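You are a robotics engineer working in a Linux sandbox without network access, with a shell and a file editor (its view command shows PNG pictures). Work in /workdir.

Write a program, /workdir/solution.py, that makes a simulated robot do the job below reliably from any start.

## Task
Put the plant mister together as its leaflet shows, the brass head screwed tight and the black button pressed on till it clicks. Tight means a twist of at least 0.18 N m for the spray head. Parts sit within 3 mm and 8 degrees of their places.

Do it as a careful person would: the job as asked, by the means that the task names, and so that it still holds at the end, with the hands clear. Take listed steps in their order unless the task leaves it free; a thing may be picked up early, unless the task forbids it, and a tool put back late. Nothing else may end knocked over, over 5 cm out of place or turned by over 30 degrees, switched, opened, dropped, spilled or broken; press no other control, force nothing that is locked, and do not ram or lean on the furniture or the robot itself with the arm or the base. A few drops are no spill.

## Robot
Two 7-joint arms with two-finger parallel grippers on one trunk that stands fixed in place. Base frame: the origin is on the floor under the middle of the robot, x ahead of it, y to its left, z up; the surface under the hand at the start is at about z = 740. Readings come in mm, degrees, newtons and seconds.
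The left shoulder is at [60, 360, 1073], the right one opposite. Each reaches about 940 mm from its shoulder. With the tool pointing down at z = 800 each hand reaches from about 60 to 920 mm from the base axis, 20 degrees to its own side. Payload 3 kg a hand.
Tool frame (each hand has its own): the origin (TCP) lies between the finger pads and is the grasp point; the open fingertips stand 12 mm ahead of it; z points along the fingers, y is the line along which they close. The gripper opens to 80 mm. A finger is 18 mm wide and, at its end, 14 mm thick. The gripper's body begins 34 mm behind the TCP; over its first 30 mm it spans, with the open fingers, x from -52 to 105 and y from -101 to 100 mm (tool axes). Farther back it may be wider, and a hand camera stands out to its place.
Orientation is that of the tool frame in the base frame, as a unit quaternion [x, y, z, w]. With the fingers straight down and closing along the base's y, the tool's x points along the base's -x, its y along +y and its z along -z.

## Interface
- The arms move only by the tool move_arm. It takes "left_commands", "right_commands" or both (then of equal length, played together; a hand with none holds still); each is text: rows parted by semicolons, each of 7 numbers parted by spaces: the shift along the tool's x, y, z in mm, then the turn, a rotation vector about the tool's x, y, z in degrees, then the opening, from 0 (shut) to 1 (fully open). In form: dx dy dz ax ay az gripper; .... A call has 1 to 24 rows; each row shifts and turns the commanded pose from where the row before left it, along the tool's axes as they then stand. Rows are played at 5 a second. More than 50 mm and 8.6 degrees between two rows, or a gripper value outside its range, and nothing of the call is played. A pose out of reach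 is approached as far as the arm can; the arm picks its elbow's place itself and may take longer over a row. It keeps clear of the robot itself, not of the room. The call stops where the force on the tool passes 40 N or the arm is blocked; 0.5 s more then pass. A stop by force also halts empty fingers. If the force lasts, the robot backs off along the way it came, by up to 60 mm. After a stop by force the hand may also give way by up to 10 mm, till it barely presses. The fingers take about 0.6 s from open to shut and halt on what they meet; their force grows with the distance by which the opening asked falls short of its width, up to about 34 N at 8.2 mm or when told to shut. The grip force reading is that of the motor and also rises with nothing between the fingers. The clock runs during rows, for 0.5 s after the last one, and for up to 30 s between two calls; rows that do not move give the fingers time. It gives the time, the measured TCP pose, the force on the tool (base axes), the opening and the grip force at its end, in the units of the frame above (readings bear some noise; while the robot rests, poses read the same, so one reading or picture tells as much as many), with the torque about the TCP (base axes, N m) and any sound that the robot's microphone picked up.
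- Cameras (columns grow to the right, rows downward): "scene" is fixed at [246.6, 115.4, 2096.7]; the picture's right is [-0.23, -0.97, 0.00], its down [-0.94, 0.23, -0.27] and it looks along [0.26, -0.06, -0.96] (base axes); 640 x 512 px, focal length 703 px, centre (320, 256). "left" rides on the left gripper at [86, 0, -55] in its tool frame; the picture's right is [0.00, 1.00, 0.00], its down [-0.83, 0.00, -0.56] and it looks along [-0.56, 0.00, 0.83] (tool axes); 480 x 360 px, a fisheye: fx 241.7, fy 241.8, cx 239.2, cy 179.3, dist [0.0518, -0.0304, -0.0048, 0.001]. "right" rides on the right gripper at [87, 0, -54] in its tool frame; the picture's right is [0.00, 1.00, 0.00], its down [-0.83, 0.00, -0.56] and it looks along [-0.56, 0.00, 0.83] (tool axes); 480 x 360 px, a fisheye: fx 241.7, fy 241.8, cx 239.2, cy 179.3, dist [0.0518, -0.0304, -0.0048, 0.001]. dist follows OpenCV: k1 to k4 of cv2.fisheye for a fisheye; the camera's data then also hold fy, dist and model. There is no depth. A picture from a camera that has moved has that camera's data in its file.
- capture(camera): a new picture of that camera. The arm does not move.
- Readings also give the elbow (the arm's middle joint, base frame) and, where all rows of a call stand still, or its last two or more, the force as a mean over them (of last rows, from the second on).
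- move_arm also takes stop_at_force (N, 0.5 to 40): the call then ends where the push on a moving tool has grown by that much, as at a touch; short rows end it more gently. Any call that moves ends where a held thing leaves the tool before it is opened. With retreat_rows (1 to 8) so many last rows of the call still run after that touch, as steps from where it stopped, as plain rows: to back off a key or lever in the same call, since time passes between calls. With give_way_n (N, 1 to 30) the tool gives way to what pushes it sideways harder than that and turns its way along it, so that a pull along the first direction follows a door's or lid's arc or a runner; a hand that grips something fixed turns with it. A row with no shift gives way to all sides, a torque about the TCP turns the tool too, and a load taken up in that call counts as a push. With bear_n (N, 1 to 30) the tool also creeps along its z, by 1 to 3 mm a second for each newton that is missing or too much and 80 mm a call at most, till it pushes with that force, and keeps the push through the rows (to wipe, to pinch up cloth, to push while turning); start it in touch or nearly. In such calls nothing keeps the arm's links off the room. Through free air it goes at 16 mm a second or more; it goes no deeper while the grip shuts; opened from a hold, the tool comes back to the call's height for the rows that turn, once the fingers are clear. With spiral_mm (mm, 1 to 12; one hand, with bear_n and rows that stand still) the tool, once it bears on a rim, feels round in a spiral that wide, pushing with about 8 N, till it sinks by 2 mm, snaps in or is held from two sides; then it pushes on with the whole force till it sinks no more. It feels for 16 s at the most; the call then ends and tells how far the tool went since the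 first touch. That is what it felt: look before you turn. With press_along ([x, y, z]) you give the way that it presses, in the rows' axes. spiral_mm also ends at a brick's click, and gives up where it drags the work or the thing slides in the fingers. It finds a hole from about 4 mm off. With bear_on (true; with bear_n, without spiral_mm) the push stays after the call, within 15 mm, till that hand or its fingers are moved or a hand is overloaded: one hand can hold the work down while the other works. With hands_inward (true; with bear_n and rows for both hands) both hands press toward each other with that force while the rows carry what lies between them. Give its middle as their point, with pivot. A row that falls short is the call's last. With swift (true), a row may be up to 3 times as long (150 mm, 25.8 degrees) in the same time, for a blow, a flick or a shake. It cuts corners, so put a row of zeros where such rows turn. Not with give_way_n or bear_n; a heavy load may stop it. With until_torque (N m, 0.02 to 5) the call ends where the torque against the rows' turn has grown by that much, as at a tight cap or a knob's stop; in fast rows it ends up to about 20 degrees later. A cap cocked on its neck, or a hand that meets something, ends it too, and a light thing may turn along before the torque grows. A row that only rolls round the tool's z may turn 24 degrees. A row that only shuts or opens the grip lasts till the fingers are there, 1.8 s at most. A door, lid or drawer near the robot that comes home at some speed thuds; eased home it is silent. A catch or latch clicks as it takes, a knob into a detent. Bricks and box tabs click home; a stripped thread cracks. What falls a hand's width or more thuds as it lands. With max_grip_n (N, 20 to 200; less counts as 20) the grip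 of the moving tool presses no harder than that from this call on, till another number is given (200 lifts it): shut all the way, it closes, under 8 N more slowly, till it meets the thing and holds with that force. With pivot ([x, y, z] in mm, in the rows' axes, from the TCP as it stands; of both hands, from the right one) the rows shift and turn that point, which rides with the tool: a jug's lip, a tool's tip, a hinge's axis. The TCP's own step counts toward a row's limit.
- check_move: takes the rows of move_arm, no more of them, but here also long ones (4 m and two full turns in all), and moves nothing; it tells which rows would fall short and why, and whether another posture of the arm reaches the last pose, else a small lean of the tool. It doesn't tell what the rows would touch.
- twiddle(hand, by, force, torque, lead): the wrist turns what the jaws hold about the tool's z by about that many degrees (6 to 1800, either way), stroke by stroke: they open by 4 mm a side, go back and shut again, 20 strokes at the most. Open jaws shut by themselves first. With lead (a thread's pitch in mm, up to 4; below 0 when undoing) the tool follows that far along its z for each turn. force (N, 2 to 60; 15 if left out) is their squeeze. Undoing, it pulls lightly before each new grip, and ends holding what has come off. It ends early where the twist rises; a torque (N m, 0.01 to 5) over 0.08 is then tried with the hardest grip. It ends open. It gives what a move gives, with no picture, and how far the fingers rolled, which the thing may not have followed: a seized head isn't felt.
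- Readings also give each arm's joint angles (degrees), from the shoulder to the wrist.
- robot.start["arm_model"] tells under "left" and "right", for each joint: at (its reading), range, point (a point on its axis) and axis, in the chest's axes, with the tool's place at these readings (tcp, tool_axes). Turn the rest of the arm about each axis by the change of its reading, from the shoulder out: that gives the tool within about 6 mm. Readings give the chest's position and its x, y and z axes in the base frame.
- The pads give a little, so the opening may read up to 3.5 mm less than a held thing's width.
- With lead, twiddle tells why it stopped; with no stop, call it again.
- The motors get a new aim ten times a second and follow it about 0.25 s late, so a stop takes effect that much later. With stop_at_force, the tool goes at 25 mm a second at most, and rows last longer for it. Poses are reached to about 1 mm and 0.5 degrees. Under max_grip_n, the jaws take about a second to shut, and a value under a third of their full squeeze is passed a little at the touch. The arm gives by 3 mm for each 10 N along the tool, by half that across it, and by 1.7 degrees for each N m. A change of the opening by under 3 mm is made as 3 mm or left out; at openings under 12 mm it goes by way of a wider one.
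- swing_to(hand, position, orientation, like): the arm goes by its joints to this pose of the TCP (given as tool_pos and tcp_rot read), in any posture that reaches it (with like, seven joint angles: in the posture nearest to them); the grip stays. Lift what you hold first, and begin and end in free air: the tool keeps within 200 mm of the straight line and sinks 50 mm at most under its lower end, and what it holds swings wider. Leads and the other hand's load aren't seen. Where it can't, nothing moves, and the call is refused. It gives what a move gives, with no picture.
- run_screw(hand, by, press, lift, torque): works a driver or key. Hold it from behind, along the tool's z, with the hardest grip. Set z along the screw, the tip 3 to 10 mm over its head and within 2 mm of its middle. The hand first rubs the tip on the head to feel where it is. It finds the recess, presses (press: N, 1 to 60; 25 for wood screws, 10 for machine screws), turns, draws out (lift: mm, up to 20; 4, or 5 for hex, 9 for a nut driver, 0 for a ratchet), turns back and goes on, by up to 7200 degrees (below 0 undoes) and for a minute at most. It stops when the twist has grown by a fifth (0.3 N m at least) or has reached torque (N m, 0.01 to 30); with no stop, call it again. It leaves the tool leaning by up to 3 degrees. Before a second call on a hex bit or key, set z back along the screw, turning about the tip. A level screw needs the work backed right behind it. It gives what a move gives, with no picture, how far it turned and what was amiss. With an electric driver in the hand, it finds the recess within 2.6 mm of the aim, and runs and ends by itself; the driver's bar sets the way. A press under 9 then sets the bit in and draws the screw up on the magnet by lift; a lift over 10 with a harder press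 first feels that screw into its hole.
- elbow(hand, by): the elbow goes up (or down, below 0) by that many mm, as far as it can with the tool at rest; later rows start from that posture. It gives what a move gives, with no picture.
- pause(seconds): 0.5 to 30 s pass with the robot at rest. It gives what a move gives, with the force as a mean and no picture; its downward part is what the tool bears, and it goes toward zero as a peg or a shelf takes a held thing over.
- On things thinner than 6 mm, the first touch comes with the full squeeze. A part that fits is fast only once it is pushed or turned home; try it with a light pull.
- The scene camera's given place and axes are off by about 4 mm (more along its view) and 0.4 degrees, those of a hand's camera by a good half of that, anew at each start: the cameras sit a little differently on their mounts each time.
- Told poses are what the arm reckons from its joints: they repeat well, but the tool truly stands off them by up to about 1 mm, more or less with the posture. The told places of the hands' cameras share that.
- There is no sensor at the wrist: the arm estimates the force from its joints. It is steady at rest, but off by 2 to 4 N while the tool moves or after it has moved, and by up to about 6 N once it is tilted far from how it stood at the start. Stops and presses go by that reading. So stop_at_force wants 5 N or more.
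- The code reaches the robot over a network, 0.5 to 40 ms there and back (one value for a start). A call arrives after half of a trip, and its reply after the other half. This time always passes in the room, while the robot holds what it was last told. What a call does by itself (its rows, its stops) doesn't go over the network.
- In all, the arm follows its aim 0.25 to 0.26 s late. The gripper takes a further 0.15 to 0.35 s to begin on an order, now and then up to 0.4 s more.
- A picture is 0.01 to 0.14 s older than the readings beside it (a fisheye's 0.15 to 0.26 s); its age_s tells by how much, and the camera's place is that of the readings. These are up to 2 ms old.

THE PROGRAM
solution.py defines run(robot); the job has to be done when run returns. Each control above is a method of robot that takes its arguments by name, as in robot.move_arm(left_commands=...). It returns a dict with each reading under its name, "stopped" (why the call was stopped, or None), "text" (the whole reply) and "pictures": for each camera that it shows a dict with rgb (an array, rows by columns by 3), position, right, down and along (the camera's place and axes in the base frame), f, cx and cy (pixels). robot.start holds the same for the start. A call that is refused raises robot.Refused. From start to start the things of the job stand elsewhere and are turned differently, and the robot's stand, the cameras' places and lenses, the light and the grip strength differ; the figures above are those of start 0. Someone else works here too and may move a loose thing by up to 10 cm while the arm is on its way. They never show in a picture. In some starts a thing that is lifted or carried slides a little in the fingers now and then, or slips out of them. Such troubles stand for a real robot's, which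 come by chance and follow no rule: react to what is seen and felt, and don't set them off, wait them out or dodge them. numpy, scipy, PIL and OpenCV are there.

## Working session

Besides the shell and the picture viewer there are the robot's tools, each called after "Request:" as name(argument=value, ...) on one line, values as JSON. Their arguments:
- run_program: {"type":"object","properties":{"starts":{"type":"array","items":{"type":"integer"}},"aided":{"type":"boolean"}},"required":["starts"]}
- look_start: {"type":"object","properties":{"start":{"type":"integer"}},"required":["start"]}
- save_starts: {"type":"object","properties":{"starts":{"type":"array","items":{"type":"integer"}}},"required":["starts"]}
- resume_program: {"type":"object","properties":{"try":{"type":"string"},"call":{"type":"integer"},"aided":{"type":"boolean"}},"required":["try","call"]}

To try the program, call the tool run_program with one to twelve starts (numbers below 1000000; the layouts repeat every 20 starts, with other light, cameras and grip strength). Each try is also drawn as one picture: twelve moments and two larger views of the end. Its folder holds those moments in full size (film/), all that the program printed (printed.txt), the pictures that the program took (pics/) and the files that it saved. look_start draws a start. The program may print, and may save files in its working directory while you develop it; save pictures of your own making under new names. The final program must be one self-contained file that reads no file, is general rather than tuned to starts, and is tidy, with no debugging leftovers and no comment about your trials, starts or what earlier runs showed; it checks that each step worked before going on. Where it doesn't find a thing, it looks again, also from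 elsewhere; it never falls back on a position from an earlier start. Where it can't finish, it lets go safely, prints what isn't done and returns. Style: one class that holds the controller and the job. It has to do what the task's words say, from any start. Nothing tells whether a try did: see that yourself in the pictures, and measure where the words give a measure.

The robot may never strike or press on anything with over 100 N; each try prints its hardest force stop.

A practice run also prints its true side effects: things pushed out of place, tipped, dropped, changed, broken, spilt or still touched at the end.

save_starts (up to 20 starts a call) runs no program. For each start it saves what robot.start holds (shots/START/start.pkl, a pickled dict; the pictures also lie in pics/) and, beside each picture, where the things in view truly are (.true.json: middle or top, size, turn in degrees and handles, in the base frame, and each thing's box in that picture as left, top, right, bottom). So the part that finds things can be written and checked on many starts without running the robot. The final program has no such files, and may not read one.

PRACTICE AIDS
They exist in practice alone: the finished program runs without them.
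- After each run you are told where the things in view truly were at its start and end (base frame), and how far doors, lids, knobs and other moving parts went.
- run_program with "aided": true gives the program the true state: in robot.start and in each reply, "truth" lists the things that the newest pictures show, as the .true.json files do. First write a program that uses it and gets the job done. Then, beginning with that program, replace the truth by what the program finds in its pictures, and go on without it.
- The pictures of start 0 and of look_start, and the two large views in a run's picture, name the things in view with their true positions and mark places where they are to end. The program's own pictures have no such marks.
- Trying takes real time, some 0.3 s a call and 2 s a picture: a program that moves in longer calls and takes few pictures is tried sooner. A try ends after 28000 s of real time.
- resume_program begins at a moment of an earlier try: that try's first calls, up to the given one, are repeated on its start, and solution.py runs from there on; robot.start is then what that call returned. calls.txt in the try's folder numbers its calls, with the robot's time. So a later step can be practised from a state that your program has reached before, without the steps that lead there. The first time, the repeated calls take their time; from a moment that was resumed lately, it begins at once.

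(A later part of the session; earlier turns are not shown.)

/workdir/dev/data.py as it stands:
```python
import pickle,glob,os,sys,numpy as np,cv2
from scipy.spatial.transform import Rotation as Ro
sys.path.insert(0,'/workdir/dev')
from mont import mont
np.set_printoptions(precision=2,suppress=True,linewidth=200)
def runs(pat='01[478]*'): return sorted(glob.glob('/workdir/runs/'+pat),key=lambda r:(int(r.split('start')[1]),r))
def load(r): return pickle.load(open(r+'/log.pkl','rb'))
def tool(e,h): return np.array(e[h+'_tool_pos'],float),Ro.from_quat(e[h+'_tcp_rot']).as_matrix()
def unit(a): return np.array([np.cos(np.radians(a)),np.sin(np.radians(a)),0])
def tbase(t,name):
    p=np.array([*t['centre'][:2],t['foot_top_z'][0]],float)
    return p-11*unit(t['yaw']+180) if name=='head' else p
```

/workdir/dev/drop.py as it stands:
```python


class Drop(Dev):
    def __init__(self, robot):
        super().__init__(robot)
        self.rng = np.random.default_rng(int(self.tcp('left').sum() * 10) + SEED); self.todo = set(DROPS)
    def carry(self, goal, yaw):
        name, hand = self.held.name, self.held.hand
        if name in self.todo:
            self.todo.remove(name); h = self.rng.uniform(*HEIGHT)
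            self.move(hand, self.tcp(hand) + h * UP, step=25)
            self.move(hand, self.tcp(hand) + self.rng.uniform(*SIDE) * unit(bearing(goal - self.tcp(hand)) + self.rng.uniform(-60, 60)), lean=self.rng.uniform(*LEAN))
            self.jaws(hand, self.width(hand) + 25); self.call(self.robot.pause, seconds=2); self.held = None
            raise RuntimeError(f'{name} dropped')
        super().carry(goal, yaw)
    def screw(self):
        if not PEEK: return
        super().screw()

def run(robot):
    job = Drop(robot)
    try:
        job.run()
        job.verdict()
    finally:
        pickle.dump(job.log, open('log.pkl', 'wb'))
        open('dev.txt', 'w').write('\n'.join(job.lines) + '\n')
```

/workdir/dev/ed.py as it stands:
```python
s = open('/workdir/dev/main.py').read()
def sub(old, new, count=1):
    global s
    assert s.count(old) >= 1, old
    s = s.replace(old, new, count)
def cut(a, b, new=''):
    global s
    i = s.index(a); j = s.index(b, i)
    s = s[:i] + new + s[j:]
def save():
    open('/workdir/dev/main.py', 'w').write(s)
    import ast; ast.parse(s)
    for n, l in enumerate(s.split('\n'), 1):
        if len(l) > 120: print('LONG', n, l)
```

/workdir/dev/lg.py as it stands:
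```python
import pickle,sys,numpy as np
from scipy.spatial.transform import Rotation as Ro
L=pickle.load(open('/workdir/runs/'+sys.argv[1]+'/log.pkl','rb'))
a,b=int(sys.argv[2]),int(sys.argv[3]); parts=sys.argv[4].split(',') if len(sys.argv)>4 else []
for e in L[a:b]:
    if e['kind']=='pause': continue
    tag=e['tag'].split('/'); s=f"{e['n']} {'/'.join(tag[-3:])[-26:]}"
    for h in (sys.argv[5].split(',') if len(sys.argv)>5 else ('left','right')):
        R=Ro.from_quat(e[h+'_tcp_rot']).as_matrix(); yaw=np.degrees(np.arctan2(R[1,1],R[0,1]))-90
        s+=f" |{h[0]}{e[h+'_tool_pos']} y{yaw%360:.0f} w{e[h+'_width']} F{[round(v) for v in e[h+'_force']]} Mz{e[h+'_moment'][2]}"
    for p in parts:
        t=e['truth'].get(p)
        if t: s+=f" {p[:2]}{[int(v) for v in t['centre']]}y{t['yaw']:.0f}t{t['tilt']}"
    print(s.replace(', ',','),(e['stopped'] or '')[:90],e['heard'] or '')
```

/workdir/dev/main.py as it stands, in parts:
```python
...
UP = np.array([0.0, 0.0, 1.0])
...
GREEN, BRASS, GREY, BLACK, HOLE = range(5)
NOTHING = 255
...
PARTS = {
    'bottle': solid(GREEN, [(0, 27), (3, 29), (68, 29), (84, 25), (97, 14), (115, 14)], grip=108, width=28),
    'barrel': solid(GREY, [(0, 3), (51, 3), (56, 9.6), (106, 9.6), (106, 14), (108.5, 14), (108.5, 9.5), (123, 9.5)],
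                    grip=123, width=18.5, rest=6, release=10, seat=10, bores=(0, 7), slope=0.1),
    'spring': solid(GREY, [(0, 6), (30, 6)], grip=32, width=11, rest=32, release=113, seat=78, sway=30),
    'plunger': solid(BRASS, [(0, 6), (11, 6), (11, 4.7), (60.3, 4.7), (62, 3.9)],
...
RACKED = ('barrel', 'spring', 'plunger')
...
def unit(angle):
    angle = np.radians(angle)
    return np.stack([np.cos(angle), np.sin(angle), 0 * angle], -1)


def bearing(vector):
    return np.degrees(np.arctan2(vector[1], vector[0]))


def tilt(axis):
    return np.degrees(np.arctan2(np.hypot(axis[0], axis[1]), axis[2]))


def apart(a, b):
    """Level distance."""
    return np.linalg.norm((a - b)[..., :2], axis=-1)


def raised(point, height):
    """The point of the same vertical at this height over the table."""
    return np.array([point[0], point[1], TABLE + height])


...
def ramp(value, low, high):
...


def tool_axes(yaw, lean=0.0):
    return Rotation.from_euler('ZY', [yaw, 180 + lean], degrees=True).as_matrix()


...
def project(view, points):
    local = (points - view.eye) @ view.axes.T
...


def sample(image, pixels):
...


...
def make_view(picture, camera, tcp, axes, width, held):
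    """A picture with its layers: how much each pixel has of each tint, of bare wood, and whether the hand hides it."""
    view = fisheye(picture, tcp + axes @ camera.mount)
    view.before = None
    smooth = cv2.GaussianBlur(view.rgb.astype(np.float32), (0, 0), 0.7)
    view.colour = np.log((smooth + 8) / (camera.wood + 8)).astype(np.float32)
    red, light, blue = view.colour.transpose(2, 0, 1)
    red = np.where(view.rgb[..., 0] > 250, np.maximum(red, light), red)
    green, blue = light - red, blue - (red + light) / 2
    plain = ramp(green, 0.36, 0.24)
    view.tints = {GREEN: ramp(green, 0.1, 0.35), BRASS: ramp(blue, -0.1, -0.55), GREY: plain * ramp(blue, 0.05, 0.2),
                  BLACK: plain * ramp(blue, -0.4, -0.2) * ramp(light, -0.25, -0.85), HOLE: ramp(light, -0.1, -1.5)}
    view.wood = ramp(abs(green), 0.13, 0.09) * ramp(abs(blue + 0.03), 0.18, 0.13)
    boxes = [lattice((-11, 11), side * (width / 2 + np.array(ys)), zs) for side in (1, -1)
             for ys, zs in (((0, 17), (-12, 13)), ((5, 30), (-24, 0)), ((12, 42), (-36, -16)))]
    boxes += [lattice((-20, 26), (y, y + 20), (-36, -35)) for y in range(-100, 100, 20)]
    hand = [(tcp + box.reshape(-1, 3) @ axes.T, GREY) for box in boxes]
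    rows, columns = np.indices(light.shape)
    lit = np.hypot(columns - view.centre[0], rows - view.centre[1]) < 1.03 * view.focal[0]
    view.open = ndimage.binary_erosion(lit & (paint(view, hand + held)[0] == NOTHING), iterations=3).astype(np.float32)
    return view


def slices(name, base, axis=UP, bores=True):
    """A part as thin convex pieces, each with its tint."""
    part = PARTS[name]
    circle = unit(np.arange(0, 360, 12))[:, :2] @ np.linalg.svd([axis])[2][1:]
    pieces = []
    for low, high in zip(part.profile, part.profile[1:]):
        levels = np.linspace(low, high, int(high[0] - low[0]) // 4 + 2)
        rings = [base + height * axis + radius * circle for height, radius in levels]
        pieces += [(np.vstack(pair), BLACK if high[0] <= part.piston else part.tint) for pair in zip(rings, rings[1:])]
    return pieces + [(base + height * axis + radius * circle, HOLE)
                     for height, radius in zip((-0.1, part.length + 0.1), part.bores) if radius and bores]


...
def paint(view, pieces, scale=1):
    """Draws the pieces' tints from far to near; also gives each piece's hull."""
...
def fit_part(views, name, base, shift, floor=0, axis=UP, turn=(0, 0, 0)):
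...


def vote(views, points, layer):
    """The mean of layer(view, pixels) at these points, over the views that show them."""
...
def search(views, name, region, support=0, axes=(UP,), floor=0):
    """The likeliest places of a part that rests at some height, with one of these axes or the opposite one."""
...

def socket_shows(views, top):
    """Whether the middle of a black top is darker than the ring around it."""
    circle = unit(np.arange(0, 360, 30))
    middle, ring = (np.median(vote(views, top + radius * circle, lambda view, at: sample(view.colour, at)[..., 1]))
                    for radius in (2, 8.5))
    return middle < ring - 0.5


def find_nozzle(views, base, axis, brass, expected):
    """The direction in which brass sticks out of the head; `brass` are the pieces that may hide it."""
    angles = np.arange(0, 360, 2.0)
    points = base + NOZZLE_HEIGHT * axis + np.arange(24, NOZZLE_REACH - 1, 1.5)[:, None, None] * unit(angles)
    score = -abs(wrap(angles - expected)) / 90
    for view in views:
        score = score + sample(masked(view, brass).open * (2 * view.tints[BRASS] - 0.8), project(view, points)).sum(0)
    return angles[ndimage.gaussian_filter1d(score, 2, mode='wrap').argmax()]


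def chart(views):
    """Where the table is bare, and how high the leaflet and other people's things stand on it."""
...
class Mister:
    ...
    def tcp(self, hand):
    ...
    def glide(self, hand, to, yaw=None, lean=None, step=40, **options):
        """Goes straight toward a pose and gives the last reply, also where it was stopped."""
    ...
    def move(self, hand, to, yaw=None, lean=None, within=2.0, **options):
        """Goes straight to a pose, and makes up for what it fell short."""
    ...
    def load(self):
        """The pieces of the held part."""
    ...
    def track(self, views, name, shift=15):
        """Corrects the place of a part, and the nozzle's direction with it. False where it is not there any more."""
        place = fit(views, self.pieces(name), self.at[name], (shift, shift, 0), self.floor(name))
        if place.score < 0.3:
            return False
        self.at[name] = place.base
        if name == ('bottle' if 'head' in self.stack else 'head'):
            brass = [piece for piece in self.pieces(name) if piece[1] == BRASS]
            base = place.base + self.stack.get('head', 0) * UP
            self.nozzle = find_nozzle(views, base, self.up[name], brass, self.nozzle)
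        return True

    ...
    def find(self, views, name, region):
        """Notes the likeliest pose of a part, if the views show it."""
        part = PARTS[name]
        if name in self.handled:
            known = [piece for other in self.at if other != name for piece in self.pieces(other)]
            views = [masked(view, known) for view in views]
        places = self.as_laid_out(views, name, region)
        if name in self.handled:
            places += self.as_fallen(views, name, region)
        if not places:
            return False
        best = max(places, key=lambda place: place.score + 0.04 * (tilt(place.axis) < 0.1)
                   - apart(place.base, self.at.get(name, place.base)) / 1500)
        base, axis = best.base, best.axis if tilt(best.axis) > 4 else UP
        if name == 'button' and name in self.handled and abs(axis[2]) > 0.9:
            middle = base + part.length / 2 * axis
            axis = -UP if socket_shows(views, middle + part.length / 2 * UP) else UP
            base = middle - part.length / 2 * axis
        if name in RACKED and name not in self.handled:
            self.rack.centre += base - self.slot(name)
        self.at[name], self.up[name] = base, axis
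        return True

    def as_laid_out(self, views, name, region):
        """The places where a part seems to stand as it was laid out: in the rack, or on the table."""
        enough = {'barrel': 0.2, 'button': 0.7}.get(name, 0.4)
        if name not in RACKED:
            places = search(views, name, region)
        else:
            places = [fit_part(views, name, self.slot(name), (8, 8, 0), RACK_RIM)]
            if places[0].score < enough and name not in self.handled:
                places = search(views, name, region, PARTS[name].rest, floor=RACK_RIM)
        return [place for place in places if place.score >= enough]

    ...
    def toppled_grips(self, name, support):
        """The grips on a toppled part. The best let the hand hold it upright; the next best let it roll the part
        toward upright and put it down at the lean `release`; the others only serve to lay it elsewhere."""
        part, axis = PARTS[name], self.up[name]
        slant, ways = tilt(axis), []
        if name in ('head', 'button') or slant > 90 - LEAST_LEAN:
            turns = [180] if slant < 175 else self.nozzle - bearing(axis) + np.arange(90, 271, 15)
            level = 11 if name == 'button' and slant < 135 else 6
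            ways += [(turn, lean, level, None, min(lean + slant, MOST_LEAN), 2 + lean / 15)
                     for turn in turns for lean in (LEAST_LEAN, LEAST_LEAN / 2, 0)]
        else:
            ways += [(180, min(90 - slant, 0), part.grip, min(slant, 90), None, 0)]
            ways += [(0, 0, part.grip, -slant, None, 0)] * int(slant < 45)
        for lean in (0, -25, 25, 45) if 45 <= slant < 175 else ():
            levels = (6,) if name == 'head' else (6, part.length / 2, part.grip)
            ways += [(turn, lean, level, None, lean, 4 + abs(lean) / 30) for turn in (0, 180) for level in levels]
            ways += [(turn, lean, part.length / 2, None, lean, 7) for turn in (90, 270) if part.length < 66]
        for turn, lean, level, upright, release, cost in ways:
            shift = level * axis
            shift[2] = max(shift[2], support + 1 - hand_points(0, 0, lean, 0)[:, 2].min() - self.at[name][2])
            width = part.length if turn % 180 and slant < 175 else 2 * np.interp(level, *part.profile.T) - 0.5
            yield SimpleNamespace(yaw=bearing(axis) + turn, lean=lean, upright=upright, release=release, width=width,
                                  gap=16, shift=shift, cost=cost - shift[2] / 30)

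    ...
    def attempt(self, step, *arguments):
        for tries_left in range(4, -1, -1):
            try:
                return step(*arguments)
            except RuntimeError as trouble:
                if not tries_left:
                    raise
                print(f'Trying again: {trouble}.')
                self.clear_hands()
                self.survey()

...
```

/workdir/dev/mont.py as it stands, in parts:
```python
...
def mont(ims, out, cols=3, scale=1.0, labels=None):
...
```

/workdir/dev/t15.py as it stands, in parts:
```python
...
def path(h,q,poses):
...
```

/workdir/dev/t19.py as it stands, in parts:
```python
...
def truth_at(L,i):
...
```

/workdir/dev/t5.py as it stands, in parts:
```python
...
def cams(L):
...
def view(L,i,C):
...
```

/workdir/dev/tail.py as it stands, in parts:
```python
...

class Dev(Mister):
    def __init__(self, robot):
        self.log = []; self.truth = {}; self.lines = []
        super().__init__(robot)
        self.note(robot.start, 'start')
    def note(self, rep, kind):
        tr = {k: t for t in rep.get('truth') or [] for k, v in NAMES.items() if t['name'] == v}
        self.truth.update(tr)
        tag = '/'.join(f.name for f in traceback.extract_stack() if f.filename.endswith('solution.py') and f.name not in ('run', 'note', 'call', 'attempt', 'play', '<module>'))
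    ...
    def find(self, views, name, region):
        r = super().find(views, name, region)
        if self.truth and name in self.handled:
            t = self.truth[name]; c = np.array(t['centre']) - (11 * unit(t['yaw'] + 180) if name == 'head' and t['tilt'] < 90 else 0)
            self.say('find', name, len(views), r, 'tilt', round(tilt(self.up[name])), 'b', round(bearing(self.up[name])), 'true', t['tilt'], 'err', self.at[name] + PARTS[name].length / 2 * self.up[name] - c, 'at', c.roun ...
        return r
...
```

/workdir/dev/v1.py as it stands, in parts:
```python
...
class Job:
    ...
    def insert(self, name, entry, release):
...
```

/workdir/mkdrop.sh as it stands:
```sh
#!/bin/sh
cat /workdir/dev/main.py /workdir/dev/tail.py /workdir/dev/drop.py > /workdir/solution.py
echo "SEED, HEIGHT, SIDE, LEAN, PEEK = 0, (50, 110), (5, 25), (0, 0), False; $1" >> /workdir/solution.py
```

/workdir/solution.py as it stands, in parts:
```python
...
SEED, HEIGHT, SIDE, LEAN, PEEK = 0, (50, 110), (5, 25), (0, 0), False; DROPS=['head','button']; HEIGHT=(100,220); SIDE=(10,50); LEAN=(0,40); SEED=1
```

```bash
cd /workdir; for s in 43 49 50 51; do echo == $s; grep -E "^[0-9]+ (find|grip |pick \w+ (head|button)|lowered (head|button))" runs/033_start$s/dev.txt | cut -c1-130 | head -42; done
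```

```text
== 43
99 pick right head w 36.4 inhand err [ 0.3  0.3 -0.1]
121 find head 4 True tilt 180 b 0 true 180 err [-2.8 10.4  0.1] at [ 565. -195.  756.]
135 find head 3 True tilt 180 b 0 true 180 err [-3.2 11.   0.1] at [ 565. -195.  756.]
135 grip right head yaw 12 lean -30 upright None release 52 w 37 room 30
143 pick right head w 36.9 inhand err [-15.1  -0.1 -29.5]
163 find head 4 True tilt 180 b 0 true 180 err [  2.4 -11.5   0.1] at [ 549. -175.  756.]
177 find head 3 True tilt 180 b 0 true 180 err [  2.1 -10.6   0.1] at [ 549. -175.  756.]
177 grip right head yaw -78 lean -30 upright None release 52 w 37 room 29
186 pick right head w 36.6 inhand err [-14.4  -0.1 -28.7]
211 find head 3 True tilt 107 b -53 true 107 err [ -2.2   2.7 -10.9] at [ 539. -205.  768.]
211 grip right head yaw 127 lean -30 upright None release 52 w 37 room 30
232 find head 3 True tilt 107 b -53 true 107 err [ -2.4   2.8 -10.9] at [ 539. -205.  768.]
232 grip right head yaw 127 lean -30 upright None release 52 w 37 room 30
253 find head 3 True tilt 107 b -54 true 107 err [ -2.3   2.8 -10.9] at [ 539. -205.  768.]
253 grip right head yaw 126 lean -30 upright None release 52 w 37 room 30
275 find head 3 True tilt 107 b -53 true 107 err [ -2.5   2.9 -10.9] at [ 539. -205.  768.]
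275 grip right head yaw 127 lean -30 upright None release 52 w 37 room 30
297 find head 3 True tilt 107 b -52 true 107 err [ -2.4   2.8 -10.9] at [ 539. -205.  768.]
297 grip right head yaw 128 lean -30 upright None release 52 w 37 room 29
319 find head 3 True tilt 107 b -53 true 107 err [ -2.5   3.  -10.9] at [ 539. -205.  768.]
319 grip right head yaw 127 lean -30 upright None release 52 w 37 room 29
342 find head 4 True tilt 107 b -54 true 107 err [ -2.2   1.5 -10.9] at [ 539. -205.  768.]
356 find head 3 True tilt 107 b -53 true 107 err [ -2.5   2.7 -10.9] at [ 539. -205.  768.]
356 grip right head yaw 127 lean -30 upright None release 52 w 37 room 30
377 find head 3 True tilt 107 b -53 true 107 err [ -2.3   2.7 -10.9] at [ 539. -205.  768.]
377 grip right head yaw 127 lean -30 upright None release 52 w 37 room 30
398 find head 3 True tilt 107 b -53 true 107 err [ -2.5   2.9 -10.9] at [ 539. -205.  768.]
398 grip right head yaw 127 lean -30 upright None release 52 w 37 room 30
419 find head 3 True tilt 107 b -53 true 107 err [ -2.4   2.9 -10.9] at [ 539. -205.  768.]
419 grip right head yaw 127 lean -30 upright None release 52 w 37 room 29
440 find head 3 True tilt 107 b -54 true 107 err [ -2.4   2.8 -10.9] at [ 539. -205.  768.]
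440 grip right head yaw 126 lean -30 upright None release 52 w 37 room 30
461 find head 3 True tilt 107 b -53 true 107 err [ -2.4   2.9 -10.9] at [ 539. -205.  768.]
461 grip right head yaw 127 lean -30 upright None release 52 w 37 room 29
483 find head 4 True tilt 107 b -54 true 107 err [ -2.2   1.4 -10.9] at [ 539. -205.  768.]
497 find head 3 True tilt 107 b -53 true 107 err [ -2.3   3.  -10.9] at [ 539. -205.  768.]
497 grip right head yaw 127 lean -30 upright None release 52 w 37 room 30
518 find head 3 True tilt 107 b -53 true 107 err [ -2.3   2.9 -10.9] at [ 539. -205.  768.]
518 grip right head yaw 127 lean -30 upright None release 52 w 37 room 30
539 find head 3 True tilt 107 b -52 true 107 err [ -2.4   2.8 -10.9] at [ 539. -205.  768.]
539 grip right head yaw 128 lean -30 upright None release 52 w 37 room 29
560 find head 3 True tilt 107 b -53 true 107 err [ -2.3   2.8 -10.9] at [ 539. -205.  768.]
== 49
116 pick right head w 36.3 inhand err [-1.  -0.5 -0.1]
138 find head 4 True tilt 0 b 0 true 0 err [ 1.2 -0.3  0.1] at [ 581. -216.  756.]
152 find head 3 True tilt 0 b 0 true 0 err [0.8 0.2 0.1] at [ 581. -216.  756.]
152 grip right head yaw -53 lean 0 upright 0 release None w 36 room 4
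160 pick right head w 36.7 inhand err [-1.1  0.2 -0.1]
178 find head 4 True tilt 0 b 0 true 0 err [ 0.5 -0.6  0.1] at [ 582. -219.  756.]
192 find head 3 True tilt 0 b 0 true 0 err [ 0.1 -0.1  0.1] at [ 582. -219.  756.]
192 grip right head yaw -45 lean 0 upright 0 release None w 36 room 4
201 pick right head w 37.2 inhand err [-0.6  0.2 -0.1]
208 lowered head calls 3 stops 0
272 pick right button w 24.2 inhand err [-1.7  0.4 -0. ]
293 find button 4 True tilt 0 b 0 true 90 err [ 2.1  0.2 -5.5] at [603.   0. 753.]
307 find button 3 True tilt 90 b 50 true 90 err [ 1.7  1.3 -0.7] at [603.   0. 753.]
307 grip right button yaw 140 lean 25 upright None release 25 w 15 room 17
328 find button 4 True tilt 0 b 0 true 90 err [ 2.2  0.  -5.5] at [603.   0. 753.]
342 find button 3 True tilt 90 b 43 true 90 err [ 1.8  1.5 -0.7] at [603.   0. 753.]
342 grip right button yaw 133 lean 25 upright None release 25 w 15 room 16
364 find button 4 True tilt 0 b 0 true 90 err [ 2.   0.3 -5.5] at [603.   0. 753.]
378 find button 3 True tilt 90 b 49 true 90 err [ 1.9  1.3 -0.7] at [603.   0. 753.]
378 grip right button yaw 139 lean 25 upright None release 25 w 15 room 17
398 find button 4 True tilt 0 b 0 true 90 err [ 2.4  0.1 -5.5] at [603.   0. 753.]
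412 find button 3 True tilt 90 b 43 true 90 err [ 1.6  1.2 -0.7] at [603.   0. 753.]
412 grip right button yaw 133 lean 25 upright None release 25 w 15 room 16
433 find button 4 True tilt 0 b 0 true 90 err [ 2.4  0.1 -5.5] at [603.   0. 753.]
447 find button 3 False tilt 0 b 0 true 90 err [ 2.4  0.1 -5.5] at [603.   0. 753.]
465 find button 4 True tilt 0 b 0 true 90 err [ 2.2  0.1 -5.5] at [603.   0. 753.]
479 find button 3 False tilt 0 b 0 true 90 err [ 2.2  0.1 -5.5] at [603.   0. 753.]
498 find button 4 True tilt 0 b 0 true 90 err [ 2.3  0.  -5.5] at [603.   0. 753.]
512 find button 3 True tilt 90 b 40 true 90 err [ 1.7  0.7 -0.7] at [603.   0. 753.]
512 grip right button yaw 40 lean 25 upright None release 25 w 18 room 9
542 find button 4 True tilt 0 b 0 true 90 err [ 1.6 -0.2 -4.5] at [603.   0. 752.]
556 find button 3 True tilt 90 b -141 true 90 err [-0.2 -0.4  0.3] at [603.   0. 752.]
556 grip right button yaw 129 lean 25 upright None release 25 w 15 room 11
577 find button 4 True tilt 0 b 0 true 90 err [ 1.9  0.1 -4.5] at [603.   0. 752.]
591 find button 3 True tilt 90 b 43 true 90 err [1.1 0.9 0.3] at [603.   0. 752.]
591 grip right button yaw 133 lean 25 upright None release 25 w 15 room 16
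612 find button 4 True tilt 0 b 0 true 90 err [ 2.  -0.1 -4.5] at [603.   0. 752.]
626 find button 3 True tilt 90 b 49 true 90 err [1.3 0.8 0.3] at [603.   0. 752.]
626 grip right button yaw 139 lean 25 upright None release 25 w 15 room 17
647 find button 4 True tilt 0 b 0 true 90 err [ 1.7 -0.3 -4.5] at [603.   0. 752.]
661 find button 3 True tilt 90 b 41 true 90 err [1.3 1.  0.3] at [603.   0. 752.]
661 grip right button yaw 131 lean 25 upright None release 25 w 15 room 13
== 50
121 pick right head w 37.0 inhand err [-0.7 -0.2 -0.1]
144 find head 4 True tilt 0 b 0 true 0 err [-0.8 -1.6  0.1] at [ 549. -123.  756.]
158 find head 3 True tilt 0 b 0 true 0 err [0.1 0.5 0.1] at [ 549. -123.  756.]
158 grip right head yaw 18 lean 0 upright 0 release None w 36 room 30
166 pick right head w 36.7 inhand err [-0.2 -0.1 -0.1]
172 lowered head calls 2 stops 0
189 pick right button w 24.1 inhand err [-0.6 -0.2 -0. ]
220 find button 4 True tilt 0 b 0 true 0 err [-1.6 -2.4 -0.5] at [694.  29. 748.]
235 find button 3 True tilt 0 b 0 true 0 err [-0.5 -0.3 -0.5] at [694.  29. 748.]
235 grip left button yaw -32 lean 0 upright 0 release None w 24 room 2
244 pick left button w 24.3 inhand err [-0.8  0.7  0. ]
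252 lowered button calls 4 stops 0
== 51
101 pick right head w 37.0 inhand err [ 1.1 -0.9 -0.1]
123 find head 4 True tilt 0 b 0 true 0 err [-2.4 -1.5  0.1] at [ 624. -122.  756.]
137 find head 3 True tilt 0 b 0 true 0 err [-1.3 -1.   0.1] at [ 624. -122.  756.]
137 grip right head yaw 75 lean 0 upright 0 release None w 36 room 28
146 pick right head w 36.8 inhand err [ 1.6  0.3 -0.1]
153 lowered head calls 3 stops 0
170 pick right button w 23.7 inhand err [ 0.9 -0.1  0. ]
193 find button 4 True tilt 0 b 0 true 0 err [-3.1 -0.9 -0.5] at [659. -26. 748.]
207 find button 3 True tilt 0 b 0 true 0 err [-1.2 -0.2 -0.5] at [659. -26. 748.]
207 grip right button yaw -43 lean 0 upright 0 release None w 24 room 23
215 pick right button w 23.8 inhand err [ 1.2 -0.2 -0. ]
223 lowered button calls 4 stops 0
```

```bash
cd /workdir; python3 dev/lg.py 033_start49 157 163 head,bottle right | cut -c1-200; python3 dev/lg.py 033_start49 270 275 button right | cut -c1-200;  python3 dev/lg.py 033_start43 141 147 head right | cut -c1-200; cd dev; python3 t22.py 033_start49:293:4:button 033_start49:307:3:button 033_start49:447:3:button 033_start49:556:3:button;  python3 lg.py 033_start49 307 316 button right | cut -c1-200
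```

```text
157 pick/reach_for/look |r[581.7,-215.2,805.0] y308 w62.0 F[1,2,2] Mz0.15 he[571,-211,756]y-27t0 bo[578,-140,797]y-31t0  
158 pick/move/glide |r[582.0,-216.1,780.2] y308 w62.0 F[1,3,3] Mz0.22 he[571,-211,756]y-27t0 bo[578,-140,797]y-31t0  
159 pick/move/glide |r[582.5,-215.3,760.3] y308 w62.0 F[2,0,1] Mz0.21 he[571,-211,756]y-27t0 bo[578,-140,797]y-31t0  
160 pick/pick/jaws |r[582.6,-215.7,759.2] y307 w36.7 F[1,-1,2] Mz0.09 he[572,-210,756]y-27t0 bo[578,-140,797]y-31t0  
161 carry/move/glide |r[581.7,-215.8,837.7] y307 w0.0 F[1,-2,1] Mz0.21 he[572,-214,756]y-26t0 bo[578,-140,797]y-31t0 stopped in row 4 (right hand): the held thing left the tool; the commanded pose is 
162 clear_hands/jaws |r[581.7,-215.8,837.7] y307 w29.9 F[1,-2,1] Mz0.3 he[572,-214,756]y-26t0 bo[578,-140,797]y-31t0  
270 pick/move/glide |r[615.2,6.7,773.7] y14 w50.2 F[1,-1,3] Mz0.2 bu[614,7,748]y-119t0  
271 pick/move/glide |r[616.0,6.9,753.3] y13 w50.2 F[1,-1,4] Mz0.27 bu[614,7,748]y-119t0  
272 pick/pick/jaws |r[616.0,6.9,753.2] y13 w24.2 F[1,-1,4] Mz0.27 bu[614,6,748]y-119t0  
273 carry/move/glide |r[615.5,6.7,860.5] y13 w0.0 F[0,0,1] Mz0.07 bu[600,-3,753]y-32t102 stopped in row 5 (right hand): the held thing left the tool; the commanded pose is now the 
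274 clear_hands/jaws |r[615.5,6.8,860.4] y13 w29.9 F[0,0,1] Mz0.07 bu[603,0,753]y-51t90  
141 pick/move/glide |r[560.4,-183.3,785.9] y12 w53.0 F[-2,0,0] Mz0.0 he[565,-195,756]y102t180  
142 pick/move/glide |r[561.2,-184.6,766.2] y12 w53.0 F[1,0,3] Mz-0.13 he[565,-195,756]y103t176  
143 pick/pick/jaws |r[561.1,-184.5,766.4] y12 w36.9 F[1,0,2] Mz-0.04 he[565,-195,756]y103t177  
144 carry/move/glide |r[561.0,-184.3,783.8] y12 w36.9 F[1,1,-1] Mz-0.09 he[565,-194,773]y103t177  
145 carry/move/glide |r[519.6,-180.0,783.9] y127 w36.7 F[3,0,-3] Mz-0.02 he[528,-172,773]y-143t178  
146 set_down/move/glide |r[520.5,-179.6,784.8] y127 w0.0 F[0,0,-1] Mz0.04 he[549,-175,756]y-78t180 stopped in row 6 (right hand): the held thing left the tool; the commanded pose is now the 
033_start49 293 button 90 0.86@6/t180/b0 0.86@6/t0/b0 0.86@6/t0/b0 0.50@497/t180/b0 0.49@1/t90/b-142 0.48@498/t0/b0 18s
033_start49 307 button 90 0.38@2/t90/b50 0.38@2/t90/b42 0.37@1/t90/b-141 2s
033_start49 447 button 90  2s
033_start49 556 button 90 0.39@2/t90/b42 0.38@2/t90/b45 0.37@1/t90/b-140 0.36@0/t90/b-130 2s
307 reach_for/examine/look |r[604.7,0.7,809.8] y113 w80.1 F[1,0,0] Mz-0.01 bu[603,0,753]y-51t90  
308 travel/move/glide |r[604.4,0.5,1010.6] y113 w31.2 F[1,-2,1] Mz0.2 bu[603,0,753]y-51t90  
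309 travel/move/glide |r[605.1,1.6,1009.6] y140 w31.2 F[1,0,2] Mz0.07 bu[603,0,753]y-51t90  
310 reach_for/move/glide |r[604.9,0.7,801.1] y140 w31.2 F[1,0,1] Mz0.13 bu[603,0,753]y-51t90  
312 pick/reach_for/look |r[604.9,0.3,801.0] y140 w31.2 F[1,-1,0] Mz0.06 bu[603,0,753]y-51t90  
313 travel/move/glide |r[605.3,0.3,1009.7] y140 w31.2 F[1,1,2] Mz0.0 bu[603,0,753]y-51t90  
314 travel/move/glide |r[378.4,-479.0,1051.8] y360 w31.2 F[1,-1,0] Mz0.05 bu[603,0,753]y-51t90  
315 travel/move/glide |r[380.2,-479.9,1049.9] y360 w31.2 F[2,1,1] Mz0.19 bu[603,0,753]y-51t90  
```

View /tmp/a.png

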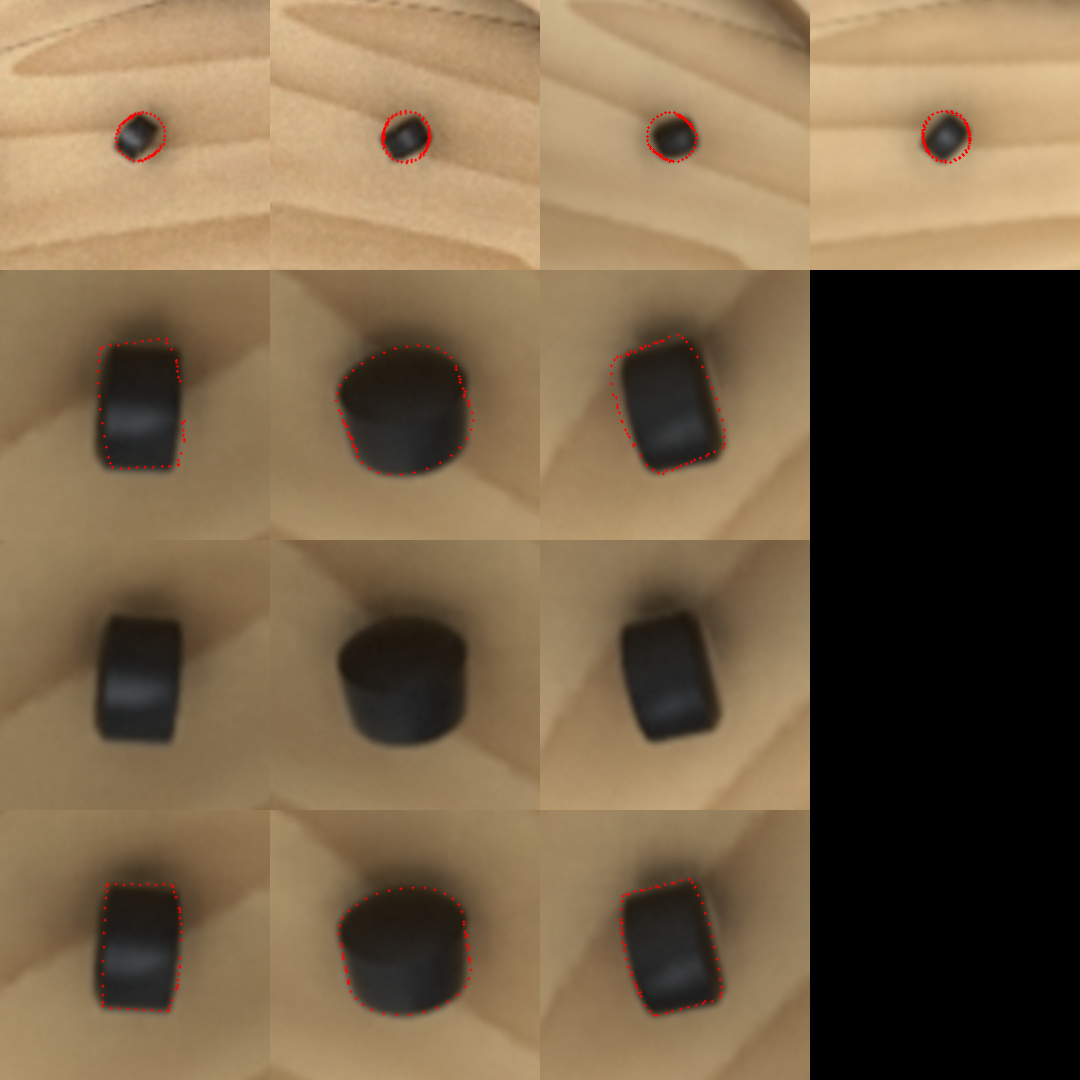

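```bash
cd /workdir/dev; cat > /tmp/e.py <<'E'
import sys; sys.path.insert(0,'/workdir/dev')
from t19 import *
L=load('/workdir/runs/033_start49'); C=cams(L); ims=[]
caps=[k for k,e in enumerate(L) if e['kind']=='capture' and k>295 and 'survey' not in e['tag']]
for k in caps[:4]+[c for c in caps if 500<c<565][:8]:
    v=view(L,k,C)[0]; c=np.array(truth_at(L,k)['button']['centre'],float)
    im=cv2.getRectSubPix(v.rgb,(70,70),tuple(float(x) for x in M.project(v,c[None])[0]))
    im=np.clip(im.astype(float)*4,0,255).astype(np.uint8)
    ims.append(cv2.resize(im,(280,280),interpolation=cv2.INTER_CUBIC)); print(k, M.bearing(v.eye-c).round(), (v.eye-c).round(), np.median(v.colour[100:200,150:330,1]).round(2), L[k]['pictures'].keys())
mont(ims,'/tmp/a.png',cols=4)
E
python3 /tmp/e.py
```

```text
297 132.0 [-57.  63. 112.] -0.38 dict_keys(['right'])
302 -147.0 [-71. -47. 112.] -0.33 dict_keys(['right'])
307 -66.0 [ 36. -79. 111.] -0.3 dict_keys(['right'])
312 -38.0 [ 44. -35. 134.] -0.1 dict_keys(['right'])
502 133.0 [-58.  62. 112.] -0.35 dict_keys(['right'])
507 -146.0 [-71. -48. 112.] -0.34 dict_keys(['right'])
512 -66.0 [ 36. -80. 112.] -0.26 dict_keys(['right'])
517 -139.0 [-36. -31. 135.] -0.15 dict_keys(['right'])
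546 133.0 [-58.  63. 113.] -0.37 dict_keys(['right'])
551 -146.0 [-72. -48. 112.] -0.32 dict_keys(['right'])
556 -66.0 [ 36. -79. 112.] -0.29 dict_keys(['right'])
561 -51.0 [ 35. -43. 135.] -0.08 dict_keys(['right'])
```

View /tmp/a.png

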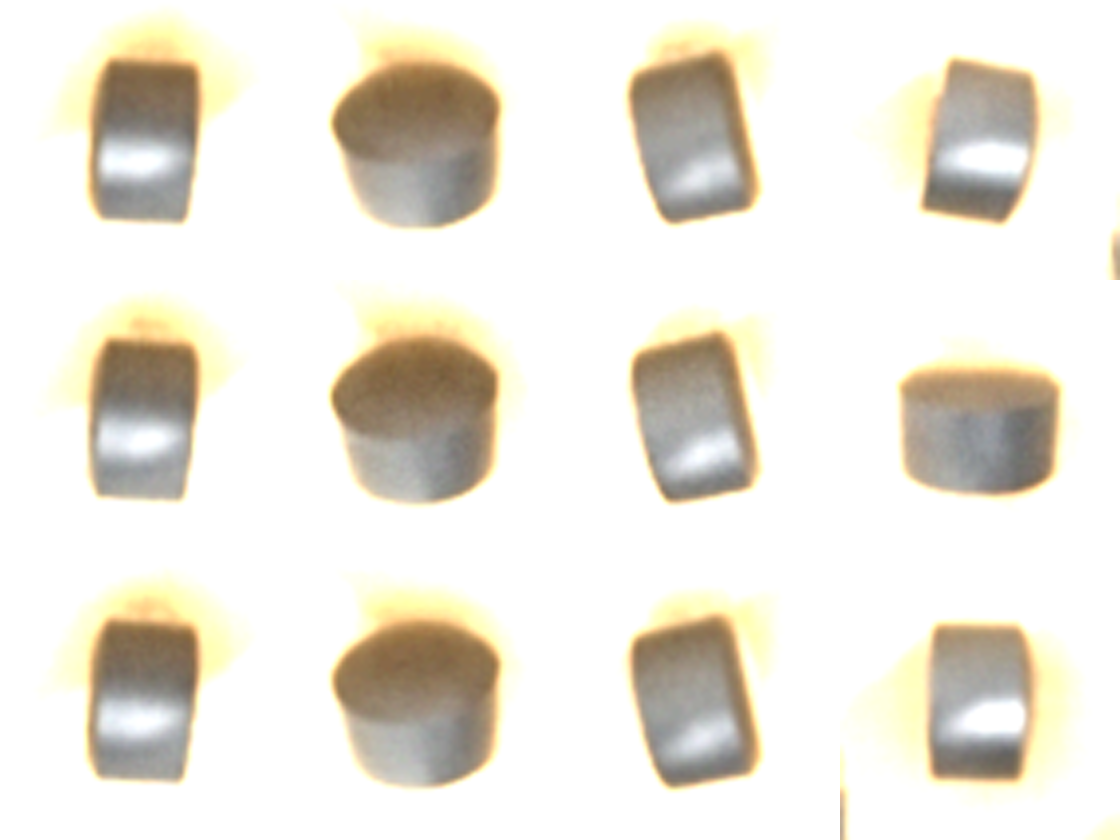

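```bash
cd /workdir/dev; cat t5.py | head -40; cat > t23.py <<'E'
from t19 import *
from multiprocessing import Pool
def retint(v,kind):
    red,light,blue=v.colour.transpose(2,0,1); red=np.where(v.rgb[...,0]>250,np.maximum(red,light),red)
    green,blue=light-red,blue-(red+light)/2; plain=M.ramp(green,0.36,0.24)
    sh=np.clip(np.median(light[v.open*v.wood>0.5]),-0.5,0) if kind[0] else 0
    w=M.SimpleNamespace(**vars(v)); w.tints=dict(v.tints); w.tints[M.BLACK]=plain*M.ramp(blue,-0.4,-0.2)*M.ramp(light-sh,*kind[1:]); return w
K=[(0,-.25,-.85),(1,-.25,-.85),(0,-.25,-1.3),(1,-.25,-1.1),(1,-.35,-1.0)]
def one(r):
    L=load(r); C=cams(L); caps=[k for k,e in enumerate(L) if e['kind']=='capture']
    if 'button' not in truth_at(L,caps[3]): return ''
    V=[view(L,k,C)[0] for k in caps[:4]]; c=np.array(truth_at(L,caps[3])['button']['centre'],float)
    tb=M.chart(V); region=(M.ndimage.uniform_filter(tb.wood,31)>0.35)&(tb.leaflet<20); out=r[-11:]
    close=[k for k in caps if 'reach_for' in L[k]['tag'] and 'head' in L[k]['stack'] and 'survey' not in L[k]['tag']][:2]
    for kind in K:
        P=M.search([retint(v,kind) for v in V],'button',region)
        out+=' | %.2f %.2f'%(max([p.score for p in P if M.apart(p.base,c)<10]+[0]),max([p.score for p in P if M.apart(p.base,c)>10]+[0]))
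        for k in close[-1:]:
            c2=np.array(truth_at(L,k)['button']['centre'],float); q=M.fit_part([retint(view(L,k,C)[0],kind)],'button',M.raised(c2,0),(15,15,0)); out+=' %.2f@%.1f'%(q.score,M.apart(q.base,c2))
    return out
if __name__=='__main__':
    with Pool(4) as p:
        for o in p.imap(one,runs('032*')+runs('026*')): print(o)
    L=load('/workdir/runs/033_start49'); C=cams(L)
    for ks in ((297,302,307),(312,),(517,),(546,551,556),(561,)):
        c=np.array(truth_at(L,ks[0])['button']['centre'],float); out=''
        for kind in K:
            V=[retint(view(L,k,C)[0],kind) for k in ks]; out+=' |'
            for b in (39,-141):
                a=M.unit(b); q=M.fit_part(V,'button',M.raised(c,12.4)-7.5*a,(8,8,0),0,a,(0,0,15)); out+=' %.2f@%.1f/%.0f'%(q.score,M.apart(q.base+7.5*q.axis,c),M.bearing(q.axis))
        print(ks[0],out)
E
nproc; python3 t23.py
```

```text
import sys; sys.path.insert(0,'/workdir/dev')
from data import *
import main as M
from types import SimpleNamespace
def cams(L):
    e=L[0]; return {h:M.calibrate(e['pictures'][h],*tool(e,h),e[h+'_width']) for h in ('left','right')}
def view(L,i,C):
    e=L[i]; h=list(e['pictures'])[0]; t,R=tool(e,h)
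    held=M.slices(e['held']['name'],t+R@e['held']['offset']) if e.get('held') and e['held']['hand']==h else []
    return M.make_view(e['pictures'][h],C[h],t,R,e[h+'_width'],held),h,t,R
if __name__=='__main__':
  for r in sys.argv[1:]:
    L=load('/workdir/runs/'+r); C=cams(L); print(r,{h:c.mount for h,c in C.items()})
    for i,e in enumerate(L):
        if e['kind']=='capture' and 'over_head' in e['tag']:
            v,h,t,R=view(L,i,C); tb=tbase(e['truth']['bottle'],'bottle'); th=tbase(e['truth']['head'],'head'); tp=tbase(e['truth']['plunger'],'plunger')
            st=e['stack']; out=[]
            for names,floor in ((list(st),0),(['bottle'],0),(['plunger','head'],0),(['plunger'],146),(['head'],0)):
                model=lambda b:[p for n in names for p in M.slices(n,b+st[n]*M.UP,False)]
                b,s=M.fit([v],model,e['at']['bottle'],(6,6,0),floor); out.append(f"{(R.T@(b-tb))[:2]}{s:.2f}")
            print(i,*out,'hd',(R.T@(th-tb))[:2],'pl',(R.T@(tp-tb))[:2])
2
032_start22 | 0.94 0.47 0.72@0.2 | 0.94 0.46 0.76@0.3 | 0.66 0.35 0.69@0.3 | 0.79 0.41 0.76@0.4 | 0.86 0.43 0.83@0.4
032_start32 | 0.92 0.54 0.37@0.2 | 0.97 0.57 0.66@0.3 | 0.76 0.46 0.55@0.2 | 0.88 0.52 0.66@0.3 | 0.93 0.55 0.74@0.5
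032_start39 | 0.95 0.63 0.84@2.2 | 0.95 0.63 0.87@2.2 | 0.71 0.46 0.72@2.5 | 0.84 0.54 0.80@2.4 | 0.87 0.58 0.88@2.3
032_start41 | 0.98 0.52 0.48@0.2 | 0.98 0.55 0.63@0.2 | 0.73 0.42 0.54@0.3 | 0.85 0.50 0.63@0.2 | 0.91 0.53 0.72@0.2
032_start43 | 0.96 0.53 | 0.97 0.53 | 0.80 0.35 | 0.89 0.42 | 0.92 0.45
032_start44 | 0.84 0.53 0.63@0.8 | 0.84 0.53 0.81@0.7 | 0.59 0.43 0.74@0.7 | 0.71 0.50 0.84@0.6 | 0.74 0.51 0.92@0.6
032_start45 | 0.95 0.47 0.57@0.4 | 0.96 0.47 0.70@0.3 | 0.75 0.34 0.68@0.3 | 0.86 0.40 0.74@0.3 | 0.90 0.41 0.81@0.3
032_start46 | 0.94 0.51 0.62@0.2 | 0.94 0.51 0.68@0.3 | 0.70 0.35 0.60@0.2 | 0.83 0.41 0.65@0.2 | 0.88 0.44 0.71@0.3
032_start47 | 0.98 0.51 0.58@0.9 | 0.98 0.51 0.69@0.7 | 0.80 0.42 0.65@0.8 | 0.92 0.48 0.73@0.7 | 0.95 0.48 0.82@0.7
032_start55 | 0.98 0.61 0.52@0.4 | 0.98 0.61 0.70@0.5 | 0.77 0.42 0.63@0.4 | 0.90 0.52 0.73@0.5 | 0.94 0.54 0.84@0.5
026_start12 | 0.94 0.57 0.60@1.3 | 0.94 0.57 0.71@1.2 | 0.72 0.42 0.61@1.3 | 0.84 0.49 0.67@1.2 | 0.89 0.52 0.74@1.1
026_start13 | 0.94 0.59 0.52@1.4 | 0.94 0.60 0.77@1.2 | 0.71 0.47 0.63@1.3 | 0.82 0.54 0.73@1.3 | 0.87 0.58 0.83@1.3
026_start14 | 0.93 0.61 0.48@1.3 | 0.93 0.62 0.70@1.5 | 0.69 0.49 0.66@1.5 | 0.79 0.55 0.76@1.6 | 0.84 0.59 0.80@1.6
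026_start15 | 0.99 0.58 0.41@1.0 | 0.99 0.58 0.71@0.9 | 0.84 0.38 0.59@1.0 | 0.94 0.51 0.72@1.0 | 0.96 0.56 0.85@1.0
026_start16 | 0.83 0.61 0.78@0.5 | 0.83 0.61 0.78@0.5 | 0.62 0.40 0.67@0.5 | 0.74 0.51 0.75@0.5 | 0.77 0.54 0.83@0.5
026_start17 | 0.87 0.44 0.74@0.3 | 0.87 0.44 0.74@0.3 | 0.53 0.31 0.56@0.6 | 0.66 0.36 0.65@0.6 | 0.71 0.38 0.72@0.3
026_start18 | 0.98 0.55 0.48@0.3 | 0.98 0.55 0.72@0.8 | 0.85 0.48 0.57@0.5 | 0.95 0.54 0.66@0.7 | 0.98 0.57 0.73@0.8
026_start19 | 0.95 0.58 0.51@1.6 | 0.95 0.59 0.80@1.1 | 0.69 0.46 0.68@1.2 | 0.81 0.51 0.81@1.2 | 0.86 0.55 0.89@1.1
297  | 0.40@2.1/42 0.38@0.2/-141 | 0.65@1.9/41 0.63@0.2/-141 | 0.58@1.8/39 0.59@0.3/-142 | 0.70@1.8/39 0.72@0.2/-142 | 0.75@1.8/41 0.75@0.3/-142
312  | 0.32@1.2/40 0.32@1.1/-142 | 0.43@1.4/39 0.43@1.1/-142 | 0.57@1.1/39 0.56@1.1/-142 | 0.58@1.1/39 0.58@1.0/-142 | 0.62@1.2/40 0.63@1.2/-142
517  | 0.48@2.2/39 0.47@0.3/-141 | 0.64@2.2/38 0.63@0.2/-141 | 0.66@2.1/38 0.66@0.2/-141 | 0.73@2.2/38 0.73@0.2/-142 | 0.81@2.2/38 0.80@0.1/-142
546  | 0.39@1.6/41 0.38@0.4/-140 | 0.62@1.4/42 0.61@0.6/-142 | 0.58@1.4/41 0.58@0.6/-142 | 0.69@1.4/41 0.70@0.6/-141 | 0.73@1.3/41 0.73@0.6/-141
561  | 0.20@1.2/38 0.21@0.6/-141 | 0.28@1.2/38 0.28@0.6/-141 | 0.47@1.0/37 0.48@0.7/-141 | 0.45@1.1/37 0.46@0.6/-141 | 0.45@1.2/37 0.46@0.5/-141
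```

```bash
cd /workdir/dev; python3 - <<'E'
from ed import *
sub('''    plain = ramp(green, 0.36, 0.24)
    view.tints = {GREEN: ramp(green, 0.1, 0.35), BRASS: ramp(blue, -0.1, -0.55), GREY: plain * ramp(blue, 0.05, 0.2),
                  BLACK: plain * ramp(blue, -0.4, -0.2) * ramp(light, -0.25, -0.85), HOLE: ramp(light, -0.1, -1.5)}
    view.wood = ramp(abs(green), 0.13, 0.09) * ramp(abs(blue + 0.03), 0.18, 0.13)
''', '')
sub('''    view.open = ndimage.binary_erosion(lit & (paint(view, hand + held)[0] == NOTHING), iterations=3).astype(np.float32)
''', '''    view.open = ndimage.binary_erosion(lit & (paint(view, hand + held)[0] == NOTHING), iterations=3).astype(np.float32)
    view.wood = ramp(abs(green), 0.13, 0.09) * ramp(abs(blue + 0.03), 0.18, 0.13)
    shade = float(np.clip(np.median(np.append(light[view.open * view.wood > 0.5], 0)), -0.5, 0))
    plain = ramp(green, 0.36, 0.24)
    view.tints = {GREEN: ramp(green, 0.1, 0.35), BRASS: ramp(blue, -0.1, -0.55), GREY: plain * ramp(blue, 0.05, 0.2),
                  BLACK: plain * ramp(blue, -0.4, -0.2) * ramp(light - shade, -0.3, -0.92),
                  HOLE: ramp(light, -0.1, -1.5)}
''')
sub("'button': 0.7}", "'button': 0.68}")
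sub('''def tool_axes(''', '''def circle(axis):
    """Points at a distance of 1 round an axis."""
    return unit(np.arange(0, 360, 12))[:, :2] @ np.linalg.svd([axis])[2][1:]


def tool_axes(''')
sub('''    part = PARTS[name]
    circle = unit(np.arange(0, 360, 12))[:, :2] @ np.linalg.svd([axis])[2][1:]
    pieces = []
''', '''    part, ring, pieces = PARTS[name], circle(axis), []
''')
sub("rings = [base + height * axis + radius * circle for", "rings = [base + height * axis + radius * ring for")
sub("(base + height * axis + radius * circle, HOLE)", "(base + height * axis + radius * ring, HOLE)")
cut("def socket_shows", "def find_nozzle", '''def button_axis(views, middle, axis):
    """This axis or the opposite one: of the button's two ends, the one with a dark socket is its base."""
    facing = np.array([(view.eye - middle) @ axis / np.linalg.norm(view.eye - middle) for view in views])
    sign = np.sign(facing[abs(facing).argmax()])
    views = [view for view, cosine in zip(views, facing * sign) if cosine > 0.8 * abs(facing).max()]
    end = middle + sign * PARTS['button'].length / 2 * axis
    socket, rim = (np.median(vote(views, end + radius * circle(axis), lambda view, at: sample(view.colour, at)[..., 1]))
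                   for radius in (2, 8.5))
    return sign * axis * (-1 if socket < rim - 0.3 else 1)


''')
cut("        base, axis = best.base, best.axis if", "        if name in RACKED and name not in self.handled", '''        base, axis = best.base, best.axis if tilt(best.axis) > 4 else UP
        if name == 'button' and name in self.handled:
            middle = base + part.length / 2 * axis
            axis = button_axis(views, middle, axis)
            base = middle - part.length / 2 * axis
''')
sub("        if name == ('bottle' if 'head' in self.stack else 'head'):\n", "        if name == ('bottle' if 'head' in self.stack else 'head') and abs(self.up[name][2]) > 0.9:\n")
sub('''            turns = [180] if slant < 175 else self.nozzle - bearing(axis) + np.arange(90, 271, 15)
''', '''            sides = (120, 135, 225, 240) if name == 'head' else range(0, 360, 15)  # clear of the nozzle
            turns = [180] if slant < 175 else self.nozzle - bearing(axis) + np.array(sides)
''')
sub('''            ways += [(turn, lean, level, None, lean, 4 + abs(lean) / 30) for turn in (0, 180) for level in levels]
            ways += [(turn, lean, part.length / 2, None, lean, 7) for turn in (90, 270) if part.length < 66]
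''', '''            cost = 4 + abs(lean) / 30
            ways += [(turn, lean, level, None, lean, cost) for turn in (0, 180) for level in levels]
            ways += [(turn, lean, part.length / 2, None, lean, cost + 3) for turn in (90, 270) if part.length < 66]
''')
sub('''            width = part.length if turn % 180 and slant < 175 else 2 * np.interp(level, *part.profile.T) - 0.5
''', '''            across = 2 * np.interp(level + np.arange(-7, 8), *part.profile.T).max() - 0.5
            width = part.length if turn % 180 and slant < 175 else across
''')
sub("for tries_left in range(4, -1, -1):", "for tries_left in range(7, -1, -1):")
save()
t = open('tail.py').read()
t = t.replace("class Dev(Mister):", '''_axis = button_axis; SOCKETS = []
def button_axis(views, middle, axis):
    for view in views:
        f = (view.eye - middle) @ axis / np.linalg.norm(view.eye - middle); end = middle + np.sign(f) * 7.5 * axis
        a, b = (np.median(sample(view.colour, project(view, end + r * circle(axis)))[..., 1]) for r in (2, 8.5)); SOCKETS.append(f'{f:.2f}:{a - b:.2f}')
    return _axis(views, middle, axis)

class Dev(Mister):''')
t = t.replace("'at', c.round())", "'at', c.round(), *SOCKETS); SOCKETS.clear()")
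open('tail.py', 'w').write(t)
d = open('drop.py').read()
d = d.replace("            self.move(hand, self.tcp(hand) + self.rng", "            self.glide(hand, self.tcp(hand) + self.rng")
d = d.replace("    def screw(self):", '''    def attempt(self, step, *a):
        if a and a[0] in SKIP: return
        return super().attempt(step, *a)
    def screw(self):''')
open('drop.py', 'w').write(d)
m = open('../mkdrop.sh').read().replace('SEED, HEIGHT', 'SKIP = (); SEED, HEIGHT'); open('../mkdrop.sh', 'w').write(m)
E
cd ..; ./mkdrop.sh "DROPS=['head','button']; HEIGHT=(70,120); SIDE=(10,30); LEAN=(35,70); SEED=2"
```

```text
(no output)
```

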